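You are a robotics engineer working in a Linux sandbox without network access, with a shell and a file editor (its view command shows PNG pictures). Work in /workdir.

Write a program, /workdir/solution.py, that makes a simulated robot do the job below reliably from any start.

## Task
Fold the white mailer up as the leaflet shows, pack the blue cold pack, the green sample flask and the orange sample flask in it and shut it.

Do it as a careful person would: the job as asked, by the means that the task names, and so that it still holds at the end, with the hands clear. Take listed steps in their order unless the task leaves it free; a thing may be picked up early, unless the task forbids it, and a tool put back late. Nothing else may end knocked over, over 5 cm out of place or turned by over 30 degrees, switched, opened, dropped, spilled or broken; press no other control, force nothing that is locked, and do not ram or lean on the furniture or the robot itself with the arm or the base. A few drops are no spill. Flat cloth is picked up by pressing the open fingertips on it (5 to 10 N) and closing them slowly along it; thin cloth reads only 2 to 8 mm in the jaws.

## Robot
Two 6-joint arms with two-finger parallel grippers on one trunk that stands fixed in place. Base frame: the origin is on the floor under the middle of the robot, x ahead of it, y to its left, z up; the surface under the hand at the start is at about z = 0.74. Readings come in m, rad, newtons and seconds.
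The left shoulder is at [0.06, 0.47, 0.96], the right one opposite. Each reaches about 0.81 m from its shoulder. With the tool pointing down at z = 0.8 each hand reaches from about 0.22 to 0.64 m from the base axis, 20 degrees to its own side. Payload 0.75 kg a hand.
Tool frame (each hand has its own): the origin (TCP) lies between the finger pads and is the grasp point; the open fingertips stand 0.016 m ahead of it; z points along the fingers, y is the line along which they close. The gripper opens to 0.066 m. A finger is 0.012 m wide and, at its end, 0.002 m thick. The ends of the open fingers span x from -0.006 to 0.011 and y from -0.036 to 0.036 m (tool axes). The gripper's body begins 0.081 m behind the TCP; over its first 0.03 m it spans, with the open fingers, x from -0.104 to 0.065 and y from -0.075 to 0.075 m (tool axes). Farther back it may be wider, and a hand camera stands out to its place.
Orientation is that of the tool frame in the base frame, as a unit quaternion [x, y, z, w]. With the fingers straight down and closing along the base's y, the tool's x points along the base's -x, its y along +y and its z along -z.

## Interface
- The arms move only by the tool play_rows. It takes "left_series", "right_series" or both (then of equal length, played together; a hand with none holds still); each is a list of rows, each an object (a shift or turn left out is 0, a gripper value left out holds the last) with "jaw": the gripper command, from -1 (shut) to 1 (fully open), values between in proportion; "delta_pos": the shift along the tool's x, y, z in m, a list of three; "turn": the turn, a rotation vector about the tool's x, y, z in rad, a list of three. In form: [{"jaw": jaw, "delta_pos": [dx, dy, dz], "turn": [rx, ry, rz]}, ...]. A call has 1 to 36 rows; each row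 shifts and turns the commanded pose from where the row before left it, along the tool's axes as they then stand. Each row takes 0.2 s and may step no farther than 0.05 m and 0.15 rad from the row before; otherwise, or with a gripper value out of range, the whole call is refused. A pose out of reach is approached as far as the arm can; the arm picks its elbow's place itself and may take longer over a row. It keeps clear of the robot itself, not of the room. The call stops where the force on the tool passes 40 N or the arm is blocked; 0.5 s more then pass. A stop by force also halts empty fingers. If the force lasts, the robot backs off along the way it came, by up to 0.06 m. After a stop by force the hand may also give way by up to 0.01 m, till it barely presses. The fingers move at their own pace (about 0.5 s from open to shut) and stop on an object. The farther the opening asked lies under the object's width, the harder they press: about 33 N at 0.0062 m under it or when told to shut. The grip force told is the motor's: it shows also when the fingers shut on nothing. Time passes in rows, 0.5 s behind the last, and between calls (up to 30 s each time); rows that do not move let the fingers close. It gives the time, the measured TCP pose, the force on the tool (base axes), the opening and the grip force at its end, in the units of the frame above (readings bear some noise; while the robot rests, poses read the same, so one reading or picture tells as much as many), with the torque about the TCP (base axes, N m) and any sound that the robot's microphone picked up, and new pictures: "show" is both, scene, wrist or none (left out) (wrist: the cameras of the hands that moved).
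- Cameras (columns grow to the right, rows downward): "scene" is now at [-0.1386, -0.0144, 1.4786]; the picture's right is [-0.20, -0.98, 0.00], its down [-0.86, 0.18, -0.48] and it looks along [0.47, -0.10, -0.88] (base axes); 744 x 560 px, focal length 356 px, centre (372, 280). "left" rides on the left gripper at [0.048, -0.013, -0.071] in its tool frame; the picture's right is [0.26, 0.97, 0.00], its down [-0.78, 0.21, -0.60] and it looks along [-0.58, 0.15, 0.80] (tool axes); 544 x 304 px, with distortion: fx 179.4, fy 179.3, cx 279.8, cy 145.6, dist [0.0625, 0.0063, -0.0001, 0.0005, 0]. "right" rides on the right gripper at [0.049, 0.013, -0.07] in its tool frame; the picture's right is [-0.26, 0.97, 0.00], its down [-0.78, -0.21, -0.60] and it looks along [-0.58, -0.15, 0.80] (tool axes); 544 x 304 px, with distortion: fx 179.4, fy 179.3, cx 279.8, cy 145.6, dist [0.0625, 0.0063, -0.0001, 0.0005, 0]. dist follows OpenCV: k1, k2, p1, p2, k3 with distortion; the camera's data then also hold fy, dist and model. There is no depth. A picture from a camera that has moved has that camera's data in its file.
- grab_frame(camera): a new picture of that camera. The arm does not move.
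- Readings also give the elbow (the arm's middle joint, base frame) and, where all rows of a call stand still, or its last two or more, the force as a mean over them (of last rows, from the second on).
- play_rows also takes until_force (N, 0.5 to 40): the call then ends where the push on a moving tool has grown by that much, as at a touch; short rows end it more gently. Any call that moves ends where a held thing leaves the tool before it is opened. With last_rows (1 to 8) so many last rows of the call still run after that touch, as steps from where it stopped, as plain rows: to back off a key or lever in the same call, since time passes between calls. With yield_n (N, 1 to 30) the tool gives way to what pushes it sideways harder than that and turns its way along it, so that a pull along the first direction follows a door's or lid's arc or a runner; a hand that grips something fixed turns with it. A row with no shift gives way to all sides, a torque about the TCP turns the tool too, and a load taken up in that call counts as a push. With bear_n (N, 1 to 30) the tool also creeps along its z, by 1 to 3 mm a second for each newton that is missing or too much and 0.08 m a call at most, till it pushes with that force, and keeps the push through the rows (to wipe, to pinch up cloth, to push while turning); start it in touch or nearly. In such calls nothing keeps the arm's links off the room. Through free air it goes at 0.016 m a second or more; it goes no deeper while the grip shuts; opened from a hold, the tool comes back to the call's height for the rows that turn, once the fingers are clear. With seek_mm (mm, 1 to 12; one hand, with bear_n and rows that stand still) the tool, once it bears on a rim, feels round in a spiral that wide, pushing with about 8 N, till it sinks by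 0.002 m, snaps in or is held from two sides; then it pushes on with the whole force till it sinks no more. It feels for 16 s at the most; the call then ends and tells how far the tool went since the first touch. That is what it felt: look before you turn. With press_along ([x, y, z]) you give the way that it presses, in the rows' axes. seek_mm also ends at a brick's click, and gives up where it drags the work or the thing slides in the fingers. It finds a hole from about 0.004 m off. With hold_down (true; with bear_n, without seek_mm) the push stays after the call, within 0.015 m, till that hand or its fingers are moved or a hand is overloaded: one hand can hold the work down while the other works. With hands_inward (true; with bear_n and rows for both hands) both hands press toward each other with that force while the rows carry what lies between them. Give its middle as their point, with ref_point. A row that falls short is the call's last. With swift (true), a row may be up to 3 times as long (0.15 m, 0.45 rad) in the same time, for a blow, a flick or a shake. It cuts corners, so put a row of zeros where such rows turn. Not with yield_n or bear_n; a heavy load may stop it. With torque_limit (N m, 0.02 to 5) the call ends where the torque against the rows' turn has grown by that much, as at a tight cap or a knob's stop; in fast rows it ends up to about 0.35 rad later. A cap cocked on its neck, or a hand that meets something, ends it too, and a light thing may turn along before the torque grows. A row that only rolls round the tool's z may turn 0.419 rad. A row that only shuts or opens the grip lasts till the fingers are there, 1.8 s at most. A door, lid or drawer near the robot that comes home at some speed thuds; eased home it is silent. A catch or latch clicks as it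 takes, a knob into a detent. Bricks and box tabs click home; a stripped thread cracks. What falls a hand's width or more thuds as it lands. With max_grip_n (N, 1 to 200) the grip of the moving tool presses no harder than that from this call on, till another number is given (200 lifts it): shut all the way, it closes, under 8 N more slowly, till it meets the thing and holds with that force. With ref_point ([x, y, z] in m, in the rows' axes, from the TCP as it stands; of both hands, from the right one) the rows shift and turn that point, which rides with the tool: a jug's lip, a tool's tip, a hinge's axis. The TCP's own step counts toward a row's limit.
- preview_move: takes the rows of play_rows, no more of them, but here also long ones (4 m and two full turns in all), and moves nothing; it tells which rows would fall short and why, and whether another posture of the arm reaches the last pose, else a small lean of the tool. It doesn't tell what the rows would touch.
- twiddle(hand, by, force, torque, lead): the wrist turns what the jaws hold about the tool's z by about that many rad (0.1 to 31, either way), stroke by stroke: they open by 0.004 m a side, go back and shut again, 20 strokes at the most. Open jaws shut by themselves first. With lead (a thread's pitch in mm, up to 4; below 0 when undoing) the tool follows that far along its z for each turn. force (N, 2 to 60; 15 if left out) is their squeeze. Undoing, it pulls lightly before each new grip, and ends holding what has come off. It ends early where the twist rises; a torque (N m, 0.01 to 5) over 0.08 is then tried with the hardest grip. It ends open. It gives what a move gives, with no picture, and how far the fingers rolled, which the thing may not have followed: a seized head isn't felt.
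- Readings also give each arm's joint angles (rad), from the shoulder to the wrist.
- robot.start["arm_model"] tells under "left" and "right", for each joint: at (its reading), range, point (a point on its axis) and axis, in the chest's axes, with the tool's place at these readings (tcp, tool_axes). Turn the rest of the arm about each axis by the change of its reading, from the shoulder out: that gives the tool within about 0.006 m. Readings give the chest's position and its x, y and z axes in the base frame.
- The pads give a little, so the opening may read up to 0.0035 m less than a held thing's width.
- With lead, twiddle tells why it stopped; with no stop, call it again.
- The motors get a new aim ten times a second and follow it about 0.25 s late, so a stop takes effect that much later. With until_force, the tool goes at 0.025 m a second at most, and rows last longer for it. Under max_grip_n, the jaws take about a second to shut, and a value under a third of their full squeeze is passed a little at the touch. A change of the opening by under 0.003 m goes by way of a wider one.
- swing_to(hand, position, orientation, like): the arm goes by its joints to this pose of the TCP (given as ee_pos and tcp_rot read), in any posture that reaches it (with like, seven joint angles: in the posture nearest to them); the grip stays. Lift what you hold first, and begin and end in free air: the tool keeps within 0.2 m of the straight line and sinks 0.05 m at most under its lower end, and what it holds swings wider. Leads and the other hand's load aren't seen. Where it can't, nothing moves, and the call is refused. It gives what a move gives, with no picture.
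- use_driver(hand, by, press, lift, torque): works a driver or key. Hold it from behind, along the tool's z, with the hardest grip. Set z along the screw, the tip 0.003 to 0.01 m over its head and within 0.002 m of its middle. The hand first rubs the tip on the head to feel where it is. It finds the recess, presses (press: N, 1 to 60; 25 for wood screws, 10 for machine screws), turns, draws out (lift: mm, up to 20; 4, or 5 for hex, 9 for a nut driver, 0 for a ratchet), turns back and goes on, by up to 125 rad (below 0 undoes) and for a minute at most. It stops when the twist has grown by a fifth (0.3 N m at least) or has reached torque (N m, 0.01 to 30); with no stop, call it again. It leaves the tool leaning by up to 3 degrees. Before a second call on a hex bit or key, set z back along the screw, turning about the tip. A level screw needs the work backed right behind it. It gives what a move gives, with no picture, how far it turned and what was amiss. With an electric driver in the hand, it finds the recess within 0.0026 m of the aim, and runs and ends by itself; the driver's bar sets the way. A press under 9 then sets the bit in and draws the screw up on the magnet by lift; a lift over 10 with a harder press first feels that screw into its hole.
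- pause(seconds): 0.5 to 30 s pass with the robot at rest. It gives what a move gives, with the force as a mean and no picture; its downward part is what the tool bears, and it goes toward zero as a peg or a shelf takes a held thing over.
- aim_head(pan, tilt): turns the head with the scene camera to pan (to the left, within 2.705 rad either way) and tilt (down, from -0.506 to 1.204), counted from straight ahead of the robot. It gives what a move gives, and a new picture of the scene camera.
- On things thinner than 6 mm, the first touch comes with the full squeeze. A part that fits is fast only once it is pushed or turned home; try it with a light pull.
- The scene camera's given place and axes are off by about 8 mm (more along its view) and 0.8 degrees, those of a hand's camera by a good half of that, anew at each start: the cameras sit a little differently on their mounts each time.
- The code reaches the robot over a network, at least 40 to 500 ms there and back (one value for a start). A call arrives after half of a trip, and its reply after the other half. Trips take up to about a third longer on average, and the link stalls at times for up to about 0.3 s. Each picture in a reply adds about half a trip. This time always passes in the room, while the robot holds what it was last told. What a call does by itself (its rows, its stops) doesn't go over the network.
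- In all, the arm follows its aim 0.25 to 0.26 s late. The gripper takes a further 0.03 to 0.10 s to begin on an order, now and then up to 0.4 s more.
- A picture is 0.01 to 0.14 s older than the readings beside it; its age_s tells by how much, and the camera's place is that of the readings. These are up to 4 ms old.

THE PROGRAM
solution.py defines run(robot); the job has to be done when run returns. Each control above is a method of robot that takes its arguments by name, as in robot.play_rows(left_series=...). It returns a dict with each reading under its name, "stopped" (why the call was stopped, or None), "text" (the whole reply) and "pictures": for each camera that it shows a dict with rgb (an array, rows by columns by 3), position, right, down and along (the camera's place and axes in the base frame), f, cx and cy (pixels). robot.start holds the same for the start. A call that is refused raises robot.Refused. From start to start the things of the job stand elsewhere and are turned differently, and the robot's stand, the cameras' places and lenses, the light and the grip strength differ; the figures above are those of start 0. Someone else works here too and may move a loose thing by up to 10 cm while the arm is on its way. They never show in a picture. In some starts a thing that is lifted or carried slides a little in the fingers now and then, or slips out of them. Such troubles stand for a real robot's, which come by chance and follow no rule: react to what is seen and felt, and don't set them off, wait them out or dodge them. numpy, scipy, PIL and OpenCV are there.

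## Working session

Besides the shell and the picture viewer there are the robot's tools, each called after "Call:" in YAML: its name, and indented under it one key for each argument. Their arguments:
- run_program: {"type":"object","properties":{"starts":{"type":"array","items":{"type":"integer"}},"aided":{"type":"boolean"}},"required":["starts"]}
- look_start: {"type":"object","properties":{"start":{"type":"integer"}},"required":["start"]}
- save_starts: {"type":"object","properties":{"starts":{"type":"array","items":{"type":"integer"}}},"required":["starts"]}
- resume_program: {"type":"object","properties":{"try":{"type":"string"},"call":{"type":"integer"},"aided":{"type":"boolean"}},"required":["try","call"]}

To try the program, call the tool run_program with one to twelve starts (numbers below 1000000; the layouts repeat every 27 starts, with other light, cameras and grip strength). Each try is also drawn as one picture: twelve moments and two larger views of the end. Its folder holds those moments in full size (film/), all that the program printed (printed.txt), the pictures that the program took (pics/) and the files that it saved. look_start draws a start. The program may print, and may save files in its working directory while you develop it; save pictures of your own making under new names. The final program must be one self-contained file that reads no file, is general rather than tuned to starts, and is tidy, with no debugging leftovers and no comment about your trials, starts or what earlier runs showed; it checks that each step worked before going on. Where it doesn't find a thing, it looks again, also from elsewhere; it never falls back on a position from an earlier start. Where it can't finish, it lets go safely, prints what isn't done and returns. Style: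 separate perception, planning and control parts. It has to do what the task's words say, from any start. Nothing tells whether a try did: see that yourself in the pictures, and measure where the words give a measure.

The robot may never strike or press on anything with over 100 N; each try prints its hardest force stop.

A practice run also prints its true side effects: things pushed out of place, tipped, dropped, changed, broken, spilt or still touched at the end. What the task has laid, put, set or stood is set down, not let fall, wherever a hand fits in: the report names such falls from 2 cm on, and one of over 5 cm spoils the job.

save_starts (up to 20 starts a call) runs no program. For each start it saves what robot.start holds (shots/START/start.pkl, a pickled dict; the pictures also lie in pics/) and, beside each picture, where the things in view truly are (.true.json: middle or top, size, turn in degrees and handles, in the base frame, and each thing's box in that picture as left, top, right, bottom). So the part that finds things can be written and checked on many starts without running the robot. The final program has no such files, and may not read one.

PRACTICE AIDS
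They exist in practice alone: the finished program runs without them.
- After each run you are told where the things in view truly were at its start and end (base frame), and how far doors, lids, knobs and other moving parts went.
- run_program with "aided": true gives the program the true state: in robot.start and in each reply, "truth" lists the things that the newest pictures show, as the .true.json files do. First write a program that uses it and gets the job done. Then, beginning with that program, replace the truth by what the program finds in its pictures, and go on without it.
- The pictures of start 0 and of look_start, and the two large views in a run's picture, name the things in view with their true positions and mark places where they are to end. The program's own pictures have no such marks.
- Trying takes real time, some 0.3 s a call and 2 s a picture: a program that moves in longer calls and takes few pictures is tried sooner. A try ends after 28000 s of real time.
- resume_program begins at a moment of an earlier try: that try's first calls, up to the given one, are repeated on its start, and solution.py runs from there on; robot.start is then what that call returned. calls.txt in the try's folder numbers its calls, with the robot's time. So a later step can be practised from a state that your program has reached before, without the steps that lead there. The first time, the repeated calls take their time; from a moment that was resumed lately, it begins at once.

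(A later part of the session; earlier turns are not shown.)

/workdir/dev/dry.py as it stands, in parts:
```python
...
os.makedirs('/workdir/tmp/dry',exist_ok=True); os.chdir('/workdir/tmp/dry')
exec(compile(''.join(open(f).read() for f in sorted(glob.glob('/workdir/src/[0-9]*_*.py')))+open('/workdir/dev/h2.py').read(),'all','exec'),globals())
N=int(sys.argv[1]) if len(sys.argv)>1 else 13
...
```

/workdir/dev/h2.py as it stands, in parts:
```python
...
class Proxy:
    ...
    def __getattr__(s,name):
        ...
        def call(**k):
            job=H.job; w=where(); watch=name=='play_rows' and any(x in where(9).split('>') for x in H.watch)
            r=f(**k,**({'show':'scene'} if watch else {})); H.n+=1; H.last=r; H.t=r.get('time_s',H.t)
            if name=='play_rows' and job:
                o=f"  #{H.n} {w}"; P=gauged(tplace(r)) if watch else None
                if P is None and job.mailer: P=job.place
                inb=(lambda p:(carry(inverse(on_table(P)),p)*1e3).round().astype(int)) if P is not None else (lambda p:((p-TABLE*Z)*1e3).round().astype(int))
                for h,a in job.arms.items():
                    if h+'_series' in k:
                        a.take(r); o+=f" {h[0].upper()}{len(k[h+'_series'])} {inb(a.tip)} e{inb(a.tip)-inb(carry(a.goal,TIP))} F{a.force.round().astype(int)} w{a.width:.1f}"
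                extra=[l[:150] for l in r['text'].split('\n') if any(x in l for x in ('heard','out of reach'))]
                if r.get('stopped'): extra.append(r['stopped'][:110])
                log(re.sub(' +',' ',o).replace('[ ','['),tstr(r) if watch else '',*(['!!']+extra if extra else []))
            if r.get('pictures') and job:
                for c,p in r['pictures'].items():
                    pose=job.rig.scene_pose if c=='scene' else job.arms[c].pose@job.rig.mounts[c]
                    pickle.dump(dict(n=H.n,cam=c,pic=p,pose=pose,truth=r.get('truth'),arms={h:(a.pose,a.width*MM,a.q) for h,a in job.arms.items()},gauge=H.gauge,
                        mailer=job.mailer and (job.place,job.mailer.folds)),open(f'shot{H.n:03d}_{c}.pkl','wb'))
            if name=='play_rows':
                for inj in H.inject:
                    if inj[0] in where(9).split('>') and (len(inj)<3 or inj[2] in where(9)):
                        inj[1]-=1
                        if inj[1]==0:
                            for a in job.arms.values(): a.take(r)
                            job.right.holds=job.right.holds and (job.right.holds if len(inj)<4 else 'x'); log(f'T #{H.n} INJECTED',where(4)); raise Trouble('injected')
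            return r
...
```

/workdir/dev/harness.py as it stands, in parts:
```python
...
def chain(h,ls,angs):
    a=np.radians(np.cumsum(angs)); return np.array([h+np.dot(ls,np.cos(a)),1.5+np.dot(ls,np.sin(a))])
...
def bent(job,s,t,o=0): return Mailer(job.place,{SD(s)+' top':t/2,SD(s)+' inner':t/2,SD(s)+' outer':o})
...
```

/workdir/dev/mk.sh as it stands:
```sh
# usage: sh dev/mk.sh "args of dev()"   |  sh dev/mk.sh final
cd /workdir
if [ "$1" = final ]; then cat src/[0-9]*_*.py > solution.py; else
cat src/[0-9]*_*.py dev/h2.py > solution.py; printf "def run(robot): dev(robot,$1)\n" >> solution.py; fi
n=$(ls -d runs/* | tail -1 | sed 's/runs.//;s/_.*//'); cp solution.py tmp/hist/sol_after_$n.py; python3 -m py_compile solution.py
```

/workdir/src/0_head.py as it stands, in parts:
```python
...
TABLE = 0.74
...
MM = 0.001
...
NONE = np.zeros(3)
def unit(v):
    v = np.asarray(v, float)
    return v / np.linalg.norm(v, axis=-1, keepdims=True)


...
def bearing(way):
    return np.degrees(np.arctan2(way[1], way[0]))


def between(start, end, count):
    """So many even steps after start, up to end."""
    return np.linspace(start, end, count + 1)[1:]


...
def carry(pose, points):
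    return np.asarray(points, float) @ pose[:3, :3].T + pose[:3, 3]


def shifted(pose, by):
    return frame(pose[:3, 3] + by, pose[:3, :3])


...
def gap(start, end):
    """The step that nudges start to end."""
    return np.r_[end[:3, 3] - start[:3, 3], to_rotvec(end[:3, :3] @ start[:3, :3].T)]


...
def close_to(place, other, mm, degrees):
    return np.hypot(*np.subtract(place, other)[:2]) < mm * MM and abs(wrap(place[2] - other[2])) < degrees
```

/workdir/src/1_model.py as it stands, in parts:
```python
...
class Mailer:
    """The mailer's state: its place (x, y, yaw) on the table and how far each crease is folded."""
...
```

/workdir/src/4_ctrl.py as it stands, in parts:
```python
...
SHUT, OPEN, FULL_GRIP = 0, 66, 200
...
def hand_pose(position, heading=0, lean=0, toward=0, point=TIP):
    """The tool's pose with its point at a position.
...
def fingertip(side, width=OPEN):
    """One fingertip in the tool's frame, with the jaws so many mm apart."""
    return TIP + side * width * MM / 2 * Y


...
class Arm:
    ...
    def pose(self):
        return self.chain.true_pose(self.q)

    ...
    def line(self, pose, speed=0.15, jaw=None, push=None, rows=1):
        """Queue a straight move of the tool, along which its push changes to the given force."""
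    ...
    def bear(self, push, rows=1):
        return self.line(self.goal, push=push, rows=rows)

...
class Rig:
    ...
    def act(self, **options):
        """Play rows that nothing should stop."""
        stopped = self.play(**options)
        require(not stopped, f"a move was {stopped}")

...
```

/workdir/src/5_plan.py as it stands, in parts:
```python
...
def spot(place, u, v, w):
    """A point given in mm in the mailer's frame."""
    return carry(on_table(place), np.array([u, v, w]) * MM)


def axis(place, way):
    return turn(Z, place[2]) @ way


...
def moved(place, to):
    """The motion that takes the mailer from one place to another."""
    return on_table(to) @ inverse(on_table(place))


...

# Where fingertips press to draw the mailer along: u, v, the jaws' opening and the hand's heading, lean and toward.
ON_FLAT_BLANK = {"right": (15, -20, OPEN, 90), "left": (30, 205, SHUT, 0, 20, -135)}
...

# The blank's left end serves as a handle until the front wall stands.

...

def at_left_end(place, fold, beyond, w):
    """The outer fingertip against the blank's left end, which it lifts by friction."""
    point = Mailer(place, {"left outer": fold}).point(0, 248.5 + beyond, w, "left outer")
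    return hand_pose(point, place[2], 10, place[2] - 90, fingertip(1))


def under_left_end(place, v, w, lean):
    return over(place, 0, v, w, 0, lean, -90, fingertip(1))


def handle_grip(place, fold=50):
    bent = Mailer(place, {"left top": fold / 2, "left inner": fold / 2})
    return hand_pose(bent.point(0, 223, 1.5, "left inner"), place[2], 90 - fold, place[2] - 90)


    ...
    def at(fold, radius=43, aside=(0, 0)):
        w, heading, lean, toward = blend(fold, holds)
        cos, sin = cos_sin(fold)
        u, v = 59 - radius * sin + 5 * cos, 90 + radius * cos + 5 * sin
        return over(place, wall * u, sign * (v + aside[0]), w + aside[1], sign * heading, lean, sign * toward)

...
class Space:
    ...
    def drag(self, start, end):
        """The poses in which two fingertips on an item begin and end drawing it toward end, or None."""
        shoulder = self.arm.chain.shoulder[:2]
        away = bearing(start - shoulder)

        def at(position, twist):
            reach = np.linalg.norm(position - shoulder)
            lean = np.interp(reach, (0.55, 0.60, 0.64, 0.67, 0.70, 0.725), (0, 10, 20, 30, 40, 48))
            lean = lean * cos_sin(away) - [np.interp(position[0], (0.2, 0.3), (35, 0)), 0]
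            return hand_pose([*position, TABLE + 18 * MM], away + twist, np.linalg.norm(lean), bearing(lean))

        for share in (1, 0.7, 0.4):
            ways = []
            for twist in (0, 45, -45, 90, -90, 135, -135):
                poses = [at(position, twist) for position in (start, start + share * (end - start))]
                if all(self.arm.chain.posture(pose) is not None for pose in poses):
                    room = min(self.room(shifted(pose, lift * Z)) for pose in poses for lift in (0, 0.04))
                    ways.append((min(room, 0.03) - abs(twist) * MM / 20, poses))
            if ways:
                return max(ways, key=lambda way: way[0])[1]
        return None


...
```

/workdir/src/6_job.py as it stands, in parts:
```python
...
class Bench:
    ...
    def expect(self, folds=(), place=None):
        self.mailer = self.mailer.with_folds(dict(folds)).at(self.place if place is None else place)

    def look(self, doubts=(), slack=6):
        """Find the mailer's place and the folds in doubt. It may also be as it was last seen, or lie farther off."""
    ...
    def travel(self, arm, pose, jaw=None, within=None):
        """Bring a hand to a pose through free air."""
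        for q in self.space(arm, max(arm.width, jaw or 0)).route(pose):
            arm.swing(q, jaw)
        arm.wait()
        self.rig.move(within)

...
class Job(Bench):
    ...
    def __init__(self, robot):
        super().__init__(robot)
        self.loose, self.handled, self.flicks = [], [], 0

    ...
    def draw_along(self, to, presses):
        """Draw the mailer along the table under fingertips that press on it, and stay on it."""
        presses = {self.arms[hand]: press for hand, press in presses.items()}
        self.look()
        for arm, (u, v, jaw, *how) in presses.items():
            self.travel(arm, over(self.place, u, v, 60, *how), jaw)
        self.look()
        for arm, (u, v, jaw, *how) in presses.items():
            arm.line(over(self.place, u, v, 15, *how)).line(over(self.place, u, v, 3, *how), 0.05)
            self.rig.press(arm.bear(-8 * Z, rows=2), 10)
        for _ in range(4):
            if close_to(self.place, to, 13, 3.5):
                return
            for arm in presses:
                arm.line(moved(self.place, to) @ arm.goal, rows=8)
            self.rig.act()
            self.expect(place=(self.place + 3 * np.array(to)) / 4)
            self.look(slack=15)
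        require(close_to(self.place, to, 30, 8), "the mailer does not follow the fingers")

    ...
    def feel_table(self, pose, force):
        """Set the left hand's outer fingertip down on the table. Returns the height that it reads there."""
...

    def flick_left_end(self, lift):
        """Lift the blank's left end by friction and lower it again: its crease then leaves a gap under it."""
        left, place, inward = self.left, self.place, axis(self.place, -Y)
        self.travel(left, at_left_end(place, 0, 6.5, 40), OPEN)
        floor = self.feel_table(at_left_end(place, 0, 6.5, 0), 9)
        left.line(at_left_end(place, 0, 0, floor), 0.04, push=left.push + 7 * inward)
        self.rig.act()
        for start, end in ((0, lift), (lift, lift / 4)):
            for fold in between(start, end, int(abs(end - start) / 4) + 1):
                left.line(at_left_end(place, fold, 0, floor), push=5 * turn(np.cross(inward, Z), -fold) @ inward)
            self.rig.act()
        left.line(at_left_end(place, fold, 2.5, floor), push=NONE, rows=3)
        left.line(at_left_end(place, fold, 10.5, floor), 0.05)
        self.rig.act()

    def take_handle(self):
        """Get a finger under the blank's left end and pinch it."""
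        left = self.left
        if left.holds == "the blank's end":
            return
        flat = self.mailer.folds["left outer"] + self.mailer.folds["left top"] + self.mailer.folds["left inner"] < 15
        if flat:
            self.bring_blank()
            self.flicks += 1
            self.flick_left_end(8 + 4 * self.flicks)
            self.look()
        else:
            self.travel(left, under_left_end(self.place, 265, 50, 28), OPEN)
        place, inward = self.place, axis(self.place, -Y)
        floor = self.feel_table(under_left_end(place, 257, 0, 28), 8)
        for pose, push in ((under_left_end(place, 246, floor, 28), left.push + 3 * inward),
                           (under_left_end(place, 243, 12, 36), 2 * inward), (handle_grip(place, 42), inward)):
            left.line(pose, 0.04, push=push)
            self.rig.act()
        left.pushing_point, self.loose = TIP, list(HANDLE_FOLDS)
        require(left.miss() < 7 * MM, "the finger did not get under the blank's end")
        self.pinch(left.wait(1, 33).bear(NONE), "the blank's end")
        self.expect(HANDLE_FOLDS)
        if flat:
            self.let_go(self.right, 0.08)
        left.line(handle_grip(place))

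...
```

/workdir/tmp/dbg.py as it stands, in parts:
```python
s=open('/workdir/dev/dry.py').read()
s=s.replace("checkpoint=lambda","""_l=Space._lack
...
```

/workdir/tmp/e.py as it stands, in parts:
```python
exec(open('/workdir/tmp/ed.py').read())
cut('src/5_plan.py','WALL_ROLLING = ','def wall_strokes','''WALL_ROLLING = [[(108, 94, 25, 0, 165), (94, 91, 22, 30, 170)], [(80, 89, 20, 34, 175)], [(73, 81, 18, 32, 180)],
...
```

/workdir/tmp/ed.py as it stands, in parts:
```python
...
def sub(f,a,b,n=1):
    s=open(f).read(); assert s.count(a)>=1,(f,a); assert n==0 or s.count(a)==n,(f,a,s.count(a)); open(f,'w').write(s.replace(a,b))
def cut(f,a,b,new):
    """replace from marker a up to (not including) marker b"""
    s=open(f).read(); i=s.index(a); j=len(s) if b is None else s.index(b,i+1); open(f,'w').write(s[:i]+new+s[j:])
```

View /workdir/tmp/sheet.png

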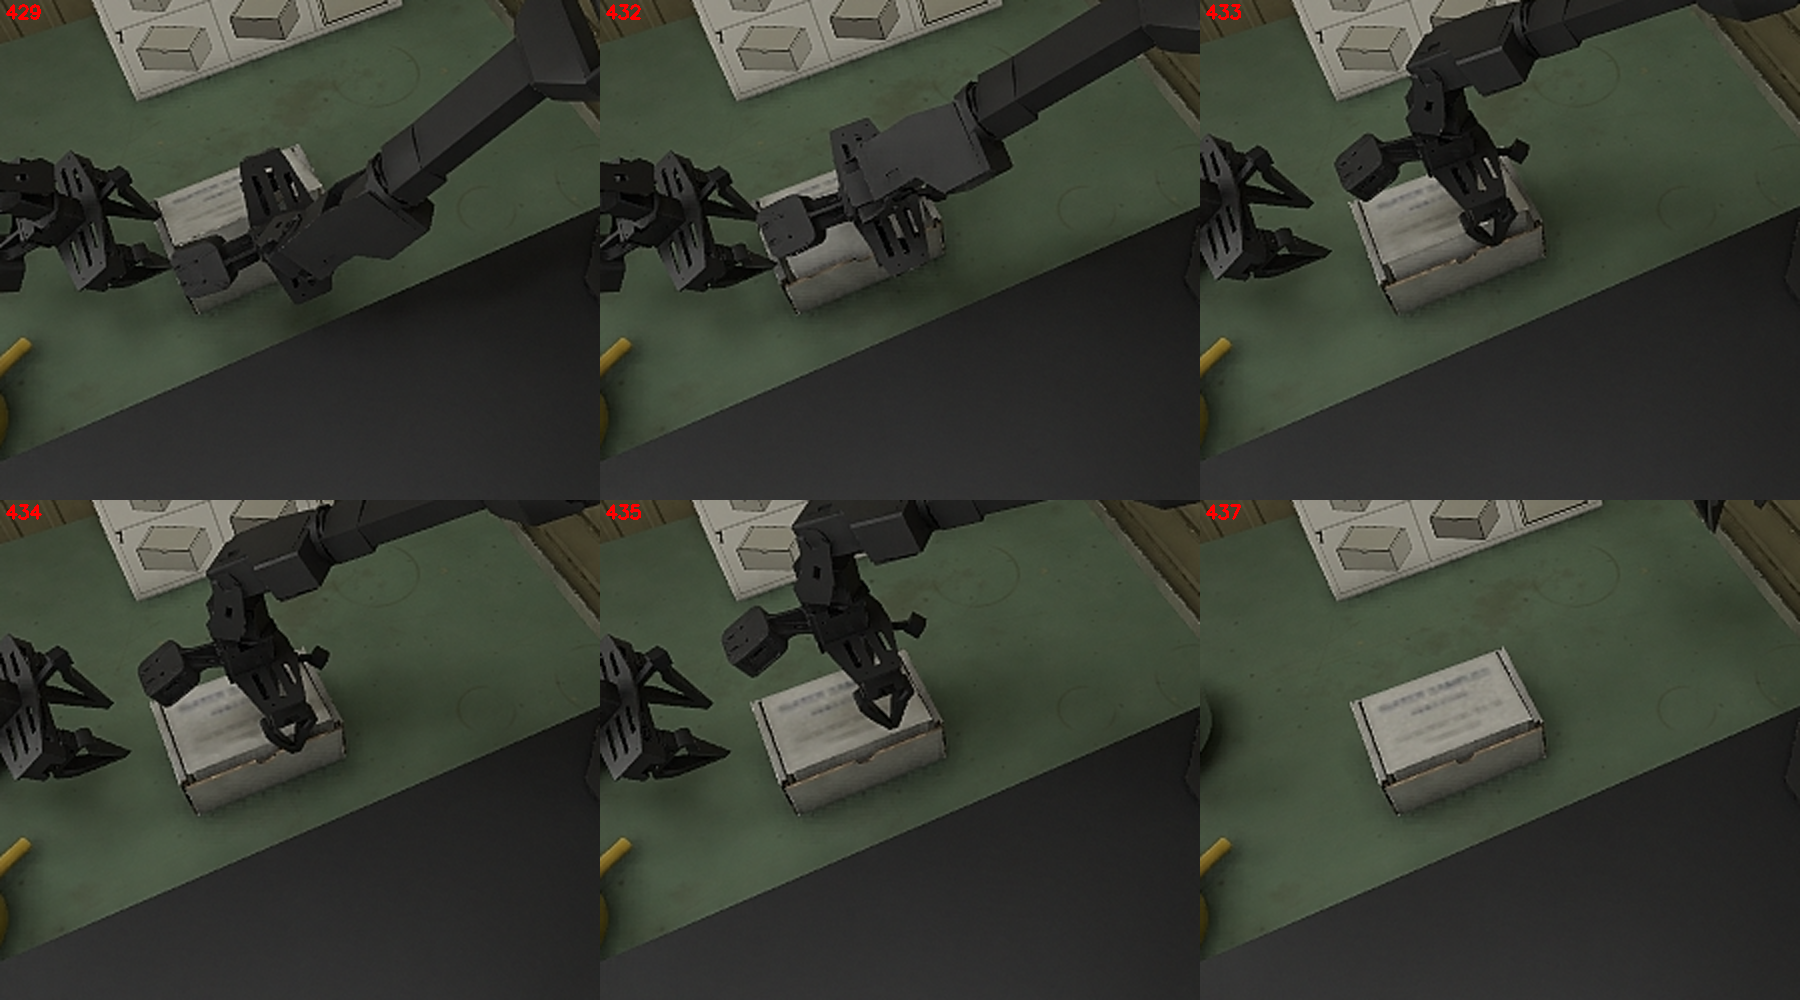

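```bash
cd /workdir; cat tmp/ed.py; cat > tmp/e1.py <<'E'
exec(open('/workdir/tmp/ed.py').read())
P='/workdir/src/5_plan.py'; J='/workdir/src/6_job.py'
cut(P,'# Where fingertips press to draw','# The blank\'s left end serves','''def leaning(shoulder, position, heading):
    """A hand's pose with its fingertips at a position, leaning as its reach and the robot's plate demand."""
    away = (position - shoulder)[:2]
    lean = np.interp(np.linalg.norm(away), (0.55, 0.60, 0.64, 0.67, 0.70, 0.725), (0, 10, 20, 30, 40, 48)) * unit(away)
    lean[0] -= np.interp(position[0], (0.2, 0.3), (35, 0))
    return hand_pose(position, heading, np.linalg.norm(lean), bearing(lean))


# Where fingertips press to draw the mailer along: u, v, the jaws' opening and the hand's heading.
ON_FLAT_BLANK = {"right": (15, -20, OPEN, 90), "left": (30, 205, SHUT, 0)}
ON_RIGHT_END = {"right": (-10, -200, SHUT, 170)}


def pressing(shoulder, place, w, u, v, jaw, heading):
    """Shut fingers may lean as they press on the mailer; open ones stand upright, so that both touch."""
    position, heading = spot(place, u, v, w), place[2] + heading
    return leaning(shoulder, position, heading) if jaw == SHUT else hand_pose(position, heading)


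''')
cut(P,'def at_left_end','def under_left_end','''def bent_end(place, fold):
    return Mailer(place, {"left top": fold / 2, "left inner": fold / 2})


def at_left_end(place, fold, beyond, w):
    """The outer fingertip against the edge of the blank's left end, which it bends up by friction."""
    point = bent_end(place, fold).point(0, 248.5 + beyond, 0, "left inner") + w * MM * Z
    return hand_pose(point, place[2], 10, place[2] - 90, fingertip(1))


''')
sub(P,'''    bent = Mailer(place, {"left top": fold / 2, "left inner": fold / 2})
    return hand_pose(bent.point(''','''    return hand_pose(bent_end(place, fold).point(''')
cut(P,'        shoulder = self.arm.chain.shoulder[:2]\n','        for share in (1, 0.7','''        shoulder = self.arm.chain.shoulder
        away = bearing(start - shoulder[:2])
''')
sub(P,'''                poses = [at(position, twist) for position in (start, start + share * (end - start))]
''','''                poses = [leaning(shoulder, np.r_[position, TABLE + 18 * MM], away + twist)
                         for position in (start, start + share * (end - start))]
''')
cut(J,'        for arm, (u, v, jaw, *how) in presses.items():\n            self.travel','        for _ in range(4):\n            if close_to(self.place, to, 13','''        for arm, press in presses.items():
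            self.travel(arm, pressing(arm.chain.shoulder, self.place, 60, *press), press[2])
        self.look()
        for arm, press in presses.items():
            touch = pressing(arm.chain.shoulder, self.place, 3, *press)
            arm.line(shifted(touch, 12 * MM * Z)).line(touch, 0.05)
            self.rig.press(arm.bear(-8 * Z, rows=2), 10)
''')
cut(J,'    def flick_left_end','    def take_handle','''    def bend_left_end(self):
        """Bend the blank's left end up by friction on its edge: its creases then leave a gap under it."""
        left, place, inward = self.left, self.place, axis(self.place, -Y)
        self.travel(left, at_left_end(place, 0, 6.5, 40), OPEN)
        floor = self.feel_table(at_left_end(place, 0, 6.5, 0), 9)
        left.line(at_left_end(place, 0, 0, floor), 0.015, push=left.push + 6 * inward)
        self.rig.act()
        beyond = 0
        for start, end in itertools.pairwise((0, 10, 22, 36, 52)):
            along = bent_end(place, start).pose("left inner")[:3, 1]
            beyond += np.clip(gap(left.goal, left.pose)[:3] @ along / MM, -6, 4)
            for fold in between(start, end, 3):
                push = -6.5 * bent_end(place, fold).pose("left inner")[:3, 1]
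                left.line(at_left_end(place, fold, beyond, floor), push=push)
            self.rig.act()
        left.line(at_left_end(place, fold, beyond + 15, floor), push=NONE, rows=2)
        self.rig.act()
        self.expect({"left top": 5, "left inner": 5})

''')
sub(J,'''            self.flicks += 1
            self.flick_left_end(8 + 4 * self.flicks)
            self.look()
''','''            self.bend_left_end()
            self.look({"left top": 5, "left inner": 5})
''')
sub(J,'self.loose, self.handled, self.flicks = [], [], 0','self.loose, self.handled = [], []')
H='/workdir/dev/h2.py'
sub(H,'''                extra=[l[:150]''','''                    elif np.linalg.norm(r[h+'_ft_force'])>14 and watch: o+=f" ({h[0]}F{np.round(r[h+'_ft_force']).astype(int)})"
                extra=[l[:150]''')
E
python3 tmp/e1.py; grep -n "def gap" -A6 src/0_head.py; grep -n "def between" -A4 src/0_head.py; cat dev/dry.py
```

```text
import re
def sub(f,a,b,n=1):
    s=open(f).read(); assert s.count(a)>=1,(f,a); assert n==0 or s.count(a)==n,(f,a,s.count(a)); open(f,'w').write(s.replace(a,b))
def cut(f,a,b,new):
    """replace from marker a up to (not including) marker b"""
    s=open(f).read(); i=s.index(a); j=len(s) if b is None else s.index(b,i+1); open(f,'w').write(s[:i]+new+s[j:])
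103:def gap(start, end):
104-    """The step that nudges start to end."""
105-    return np.r_[end[:3, 3] - start[:3, 3], to_rotvec(end[:3, :3] @ start[:3, :3].T)]
106-
107-
108-def on_table(place):
109-    """The pose of a place (x, y, yaw) on the table."""
51:def between(start, end, count):
52-    """So many even steps after start, up to end."""
53-    return np.linspace(start, end, count + 1)[1:]
54-
55-
"""kinematic dry run of the whole job with perception stubbed out: python3 dev/dry.py [start]"""
import sys,os,traceback,pickle,glob,json,numpy as np
os.makedirs('/workdir/tmp/dry',exist_ok=True); os.chdir('/workdir/tmp/dry')
exec(compile(''.join(open(f).read() for f in sorted(glob.glob('/workdir/src/[0-9]*_*.py')))+open('/workdir/dev/h2.py').read(),'all','exec'),globals())
N=int(sys.argv[1]) if len(sys.argv)>1 else 13
S=pickle.load(open(f'/workdir/shots/{N}/start.pkl','rb')); TR={}
for f in glob.glob(f'/workdir/shots/{N}/pics/*.true.json'):
    j=json.load(open(f)); TR.update({t['name']:t for t in (j if isinstance(j,list) else next(v for v in j.values() if isinstance(v,list)))})
IT={i:next((np.r_[t['centre'][:2],t['yaw']] for n,t in TR.items() if n in i.name),np.array(d)) for i,d in zip(ITEMS,([.38,.09,0],[.53,0,30],[.5,-.44,60]))}
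LOW=[]
class Fake:
    class Refused(Exception): pass
    start=S; t=0; w={'left':.066,'right':.066}
    def reply(s):
        r={'time_s':s.t,'stopped':None,'text':'click '*('lock_wall' in where(9))}
        for h,a in H.job.arms.items():
            P=a.chain.read_pose(a.goal_q); q=np.zeros(7); q[[0,1,3,4,5,6]]=a.goal_q
            r.update({h+'_ee_pos':P[:3,3],h+'_tcp_rot':Rotation.from_matrix(P[:3,:3]).as_quat(),h+'_joint angles':q,h+'_ft_force':-a.push,h+'_grip_width':s.w[h]})
        return r
    def play_rows(s,**k):
        for h in HANDS:
            for r in k.get(h+'_series',[]):
                if 'jaw' in r: s.w[h]=(r['jaw']+1)*.033
        s.t+=.2*len(k.get('left_series') or k['right_series'])+.7; return s.reply()
    def pause(s,seconds): return s.reply()
    def grab_frame(s,camera): return {'pictures':{},'text':''}
_step=Arm._step
def step(a,q,jaw=None):
    lim=min((q-a.chain.limits[:,0]).min(),(a.chain.limits[:,1]-q).min())
    if abs(q[4])<.24 or lim<.06: log('X singular/limit',a.hand,where(),q.round(2).tolist())
    p=surface(hand_parts(a.chain.true_pose(q),a.width)); LOW.append((where(9),p[p[:,2]<TABLE+.026]))
    _step(a,q,jaw)
Arm._step=step
def survey(j): j.rest(j.left,j.right); j.mailer=Mailer(tplace({'truth':list(TR.values())})); j.tracker=1
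Job.survey=survey; Bench.look=lambda j,*a,**k: None; Bench.check_grip=lambda *a: None
Rig.view=lambda *a: None; Bench.find=lambda j,i: IT[i]; shows_in_box=lambda *a: True; Bench.palettes=None
def spot_item(v,p,i): return IT[i]
_drag=Space.drag
def sdrag(s,a,b):
    H.poses=r=_drag(s,a,b); return r or None
Space.drag=sdrag
_conf=Bench.confirm
def conf(j,arm,item,place,pose):
    j.palettes=dict.fromkeys(HANDS); r=_conf(j,arm,item,place,pose)
    if where(1)=='drag': IT[item]=np.r_[carry(H.poses[1],TIP)[:2],place[2]]; log('I drag',item,arm.hand,pl(place),pl(IT[item]))
    return r
Bench.confirm=conf
_bb=Job.bring_blank
def bb(j): _bb(j); j.expect(place=BACK_PLACE)
Job.bring_blank=bb
checkpoint=lambda *a: None
dev(Fake(),stop=int(sys.argv[2]) if len(sys.argv)>2 else None,tries=1); pickle.dump(LOW,open('low.pkl','wb'))
os.system("grep -E '^[A-Z]|^  [A-Z] ' log.txt | uniq -w 45 | cut -c1-170")
```

```bash
cd /workdir; cat > tmp/e2.py <<'E'
exec(open('/workdir/tmp/ed.py').read())
J='/workdir/src/6_job.py'
sub(J,'''            beyond += np.clip(gap(left.goal, left.pose)[:3] @ along / MM, -6, 4)
''','''            beyond += np.clip(carry(left.pose - left.goal, fingertip(1)) @ along / MM, -6, 4)
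''')
sub('/workdir/dev/dry.py',"os.makedirs('/workdir/tmp/dry',exist_ok=True); os.chdir('/workdir/tmp/dry')","D='/workdir/tmp/dry'+''.join(sys.argv[1:2]); os.makedirs(D,exist_ok=True); os.chdir(D)")
E
python3 tmp/e2.py; grep -n "def carry" -A3 src/0_head.py; nproc; ls shots | tr '\n' ' '; (seq 0 26 | xargs -P 4 -I{} sh -c 'python3 dev/dry.py {} 4 > tmp/dry_{}.txt 2>&1'); for i in $(seq 0 26); do grep -HE "^[TXR]|Error" tmp/dry_$i.txt; done | cut -c1-170
```

```text
84:def carry(pose, points):
85-    return np.asarray(points, float) @ pose[:3, :3].T + pose[:3, 3]
86-
87-
2
0 1 10 11 12 13 14 15 16 17 18 19 2 20 21 22 23 24 25 26 3 4 5 6 7 8 9 tmp/dry_0.txt:X singular/limit left fold_back [1.02, 0.51, 1.9, 1.4, 0.22, -0.36]
tmp/dry_0.txt:X singular/limit left fold_back [1.07, 0.47, 1.94, 1.61, 0.12, -0.6]
tmp/dry_0.txt:X singular/limit left fold_back [1.02, 0.51, 1.9, 1.4, 0.22, -0.36]
tmp/dry_1.txt:X singular/limit left fold_back [1.02, 0.51, 1.9, 1.4, 0.22, -0.36]
tmp/dry_1.txt:X singular/limit left fold_back [1.07, 0.47, 1.94, 1.61, 0.12, -0.59]
tmp/dry_1.txt:X singular/limit left fold_back [1.02, 0.51, 1.9, 1.4, 0.22, -0.36]
tmp/dry_2.txt:X singular/limit left fold_back [1.02, 0.51, 1.9, 1.4, 0.22, -0.36]
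tmp/dry_2.txt:X singular/limit left fold_back [1.07, 0.47, 1.94, 1.6, 0.12, -0.59]
tmp/dry_2.txt:X singular/limit left fold_back [1.02, 0.51, 1.9, 1.4, 0.22, -0.36]
tmp/dry_3.txt:X singular/limit left fold_back [1.02, 0.51, 1.9, 1.4, 0.22, -0.36]
tmp/dry_3.txt:X singular/limit left fold_back [1.07, 0.47, 1.94, 1.61, 0.13, -0.59]
tmp/dry_3.txt:X singular/limit left fold_back [1.02, 0.51, 1.9, 1.4, 0.22, -0.36]
tmp/dry_4.txt:X singular/limit left bring_blank>draw_along [0.98, 1.17, 0.63, 0.16, 1.51, 0.96]
tmp/dry_4.txt:X singular/limit left take_handle>bring_blank [0.98, 1.17, 0.63, 0.16, 1.51, 0.96]
tmp/dry_4.txt:X singular/limit left fold_back [1.02, 0.51, 1.9, 1.4, 0.22, -0.36]
tmp/dry_4.txt:X singular/limit left fold_back [1.07, 0.47, 1.94, 1.61, 0.12, -0.59]
tmp/dry_4.txt:X singular/limit left fold_back [1.02, 0.51, 1.9, 1.4, 0.22, -0.36]
tmp/dry_5.txt:X singular/limit left bring_blank>draw_along [0.97, 1.16, 0.68, 0.27, 1.57, 0.98]
tmp/dry_5.txt:T #18 TROUBLE take_handle>bring_blank>draw_along: the left hand cannot reach [ 0.3 -0.   0.8]
tmp/dry_5.txt:T FAILED take hold of the blank gave up
tmp/dry_6.txt:X singular/limit left fold_back [1.02, 0.51, 1.9, 1.39, 0.22, -0.36]
tmp/dry_6.txt:X singular/limit left fold_back [1.07, 0.47, 1.94, 1.6, 0.12, -0.59]
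tmp/dry_6.txt:X singular/limit left fold_back [1.02, 0.51, 1.9, 1.4, 0.22, -0.36]
tmp/dry_7.txt:X singular/limit left fold_back [1.02, 0.51, 1.9, 1.4, 0.22, -0.36]
tmp/dry_7.txt:X singular/limit left fold_back [1.07, 0.47, 1.94, 1.6, 0.12, -0.59]
tmp/dry_7.txt:X singular/limit left fold_back [1.02, 0.51, 1.9, 1.4, 0.22, -0.36]
tmp/dry_8.txt:X singular/limit left fold_back [1.02, 0.51, 1.9, 1.4, 0.22, -0.36]
tmp/dry_8.txt:X singular/limit left fold_back [1.07, 0.47, 1.95, 1.61, 0.12, -0.6]
tmp/dry_8.txt:X singular/limit left fold_back [1.02, 0.51, 1.9, 1.4, 0.22, -0.36]
tmp/dry_9.txt:X singular/limit left fold_back [1.02, 0.51, 1.9, 1.4, 0.22, -0.36]
tmp/dry_9.txt:X singular/limit left fold_back [1.07, 0.47, 1.94, 1.61, 0.12, -0.59]
tmp/dry_9.txt:X singular/limit left fold_back [1.02, 0.51, 1.9, 1.4, 0.22, -0.36]
tmp/dry_10.txt:X singular/limit left fold_back [1.02, 0.51, 1.9, 1.4, 0.22, -0.36]
tmp/dry_10.txt:X singular/limit left fold_back [1.07, 0.47, 1.94, 1.6, 0.12, -0.59]
tmp/dry_10.txt:X singular/limit left fold_back [1.02, 0.51, 1.9, 1.4, 0.22, -0.36]
tmp/dry_11.txt:X singular/limit left fold_back [1.02, 0.51, 1.9, 1.4, 0.22, -0.36]
tmp/dry_11.txt:X singular/limit left fold_back [1.07, 0.47, 1.94, 1.61, 0.12, -0.59]
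tmp/dry_11.txt:X singular/limit left fold_back [1.02, 0.51, 1.9, 1.4, 0.22, -0.36]
tmp/dry_12.txt:X singular/limit left fold_back [1.02, 0.51, 1.9, 1.4, 0.22, -0.36]
tmp/dry_12.txt:X singular/limit left fold_back [1.07, 0.47, 1.95, 1.61, 0.12, -0.6]
tmp/dry_12.txt:X singular/limit left fold_back [1.02, 0.51, 1.9, 1.4, 0.22, -0.36]
tmp/dry_13.txt:X singular/limit left fold_back [1.02, 0.51, 1.9, 1.4, 0.22, -0.36]
tmp/dry_13.txt:X singular/limit left fold_back [1.07, 0.47, 1.94, 1.61, 0.12, -0.59]
tmp/dry_13.txt:X singular/limit left fold_back [1.02, 0.51, 1.9, 1.4, 0.22, -0.36]
tmp/dry_14.txt:X singular/limit left fold_back [1.02, 0.51, 1.9, 1.39, 0.22, -0.36]
tmp/dry_14.txt:X singular/limit left fold_back [1.07, 0.47, 1.94, 1.6, 0.13, -0.59]
tmp/dry_14.txt:X singular/limit left fold_back [1.02, 0.51, 1.9, 1.4, 0.22, -0.36]
tmp/dry_15.txt:T #18 TROUBLE take_handle>bring_blank>draw_along: the left hand cannot reach [ 0.3 -0.   0.8]
tmp/dry_15.txt:T FAILED take hold of the blank gave up
tmp/dry_16.txt:X singular/limit left bring_blank>draw_along [0.98, 1.17, 0.65, 0.19, 1.54, 0.99]
tmp/dry_16.txt:T #12 TROUBLE take_handle>bring_blank>draw_along: the left hand cannot reach [ 0.3 -0.   0.8]
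tmp/dry_16.txt:T FAILED take hold of the blank gave up
tmp/dry_17.txt:X singular/limit left fold_back [1.02, 0.51, 1.9, 1.4, 0.22, -0.36]
tmp/dry_17.txt:X singular/limit left fold_back [1.07, 0.47, 1.94, 1.6, 0.12, -0.59]
tmp/dry_17.txt:X singular/limit left fold_back [1.02, 0.51, 1.9, 1.4, 0.22, -0.36]
tmp/dry_18.txt:X singular/limit left fold_back [1.02, 0.51, 1.9, 1.4, 0.22, -0.36]
tmp/dry_18.txt:X singular/limit left fold_back [1.07, 0.47, 1.94, 1.6, 0.12, -0.59]
tmp/dry_18.txt:X singular/limit left fold_back [1.02, 0.51, 1.9, 1.4, 0.22, -0.36]
tmp/dry_19.txt:X singular/limit left bring_blank>draw_along [0.97, 1.17, 0.66, 0.23, 1.54, 0.96]
tmp/dry_19.txt:T #18 TROUBLE take_handle>bring_blank>draw_along: the left hand cannot reach [ 0.3 -0.   0.8]
tmp/dry_19.txt:T FAILED take hold of the blank gave up
tmp/dry_20.txt:X singular/limit left fold_back [1.02, 0.51, 1.9, 1.4, 0.22, -0.36]
tmp/dry_20.txt:X singular/limit left fold_back [1.07, 0.47, 1.94, 1.6, 0.13, -0.59]
tmp/dry_20.txt:X singular/limit left fold_back [1.02, 0.51, 1.9, 1.4, 0.22, -0.36]
tmp/dry_21.txt:X singular/limit left fold_back [1.02, 0.51, 1.9, 1.4, 0.22, -0.36]
tmp/dry_21.txt:X singular/limit left fold_back [1.07, 0.47, 1.95, 1.61, 0.12, -0.6]
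tmp/dry_21.txt:X singular/limit left fold_back [1.02, 0.51, 1.9, 1.4, 0.22, -0.36]
tmp/dry_22.txt:X singular/limit left fold_back [1.02, 0.51, 1.9, 1.4, 0.22, -0.36]
tmp/dry_22.txt:X singular/limit left fold_back [1.07, 0.47, 1.94, 1.61, 0.13, -0.6]
tmp/dry_22.txt:X singular/limit left fold_back [1.02, 0.51, 1.9, 1.4, 0.22, -0.36]
tmp/dry_23.txt:X singular/limit left fold_back [1.02, 0.51, 1.9, 1.4, 0.22, -0.36]
tmp/dry_23.txt:X singular/limit left fold_back [1.07, 0.47, 1.94, 1.6, 0.12, -0.59]
tmp/dry_23.txt:X singular/limit left fold_back [1.02, 0.51, 1.9, 1.4, 0.22, -0.36]
tmp/dry_24.txt:X singular/limit left fold_back [1.02, 0.51, 1.9, 1.4, 0.22, -0.36]
tmp/dry_24.txt:X singular/limit left fold_back [1.07, 0.47, 1.94, 1.61, 0.12, -0.6]
tmp/dry_24.txt:X singular/limit left fold_back [1.02, 0.51, 1.9, 1.4, 0.22, -0.36]
tmp/dry_25.txt:X singular/limit left fold_back [1.02, 0.51, 1.9, 1.39, 0.22, -0.36]
tmp/dry_25.txt:X singular/limit left fold_back [1.07, 0.47, 1.94, 1.6, 0.13, -0.59]
tmp/dry_25.txt:X singular/limit left fold_back [1.02, 0.51, 1.9, 1.4, 0.22, -0.36]
tmp/dry_26.txt:X singular/limit left fold_back [1.02, 0.51, 1.9, 1.4, 0.22, -0.36]
tmp/dry_26.txt:X singular/limit left fold_back [1.07, 0.47, 1.94, 1.61, 0.12, -0.59]
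tmp/dry_26.txt:X singular/limit left fold_back [1.02, 0.51, 1.9, 1.4, 0.22, -0.36]
```

```bash
cd /workdir; cat > tmp/e2.py <<'E'
exec(open('/workdir/tmp/ed.py').read())
J='/workdir/src/6_job.py'
sub(J,'''        for _ in range(4):
            if close_to(self.place, to, 13, 3.5):
                return
            for arm in presses:
                arm.line(moved(self.place, to) @ arm.goal, rows=8)
''','''        aim = self.place
        for _ in range(4):
            if close_to(self.place, to, 13, 3.5):
                return
            aim = aim + to - self.place
            for arm, press in presses.items():
                arm.line(pressing(arm.chain.shoulder, aim, 3, *press), rows=8)
''')
E
python3 tmp/e2.py; (seq 0 26 | xargs -P 2 -I{} sh -c 'python3 dev/dry.py {} 3 > tmp/dry_{}.txt 2>&1'); for i in $(seq 0 26); do grep -HE "^[TXR]|Error" tmp/dry_$i.txt; done | cut -c1-170; sh dev/mk.sh "watch=('take_handle',),stop=3,tries=3"
```

```text
(no output)
```

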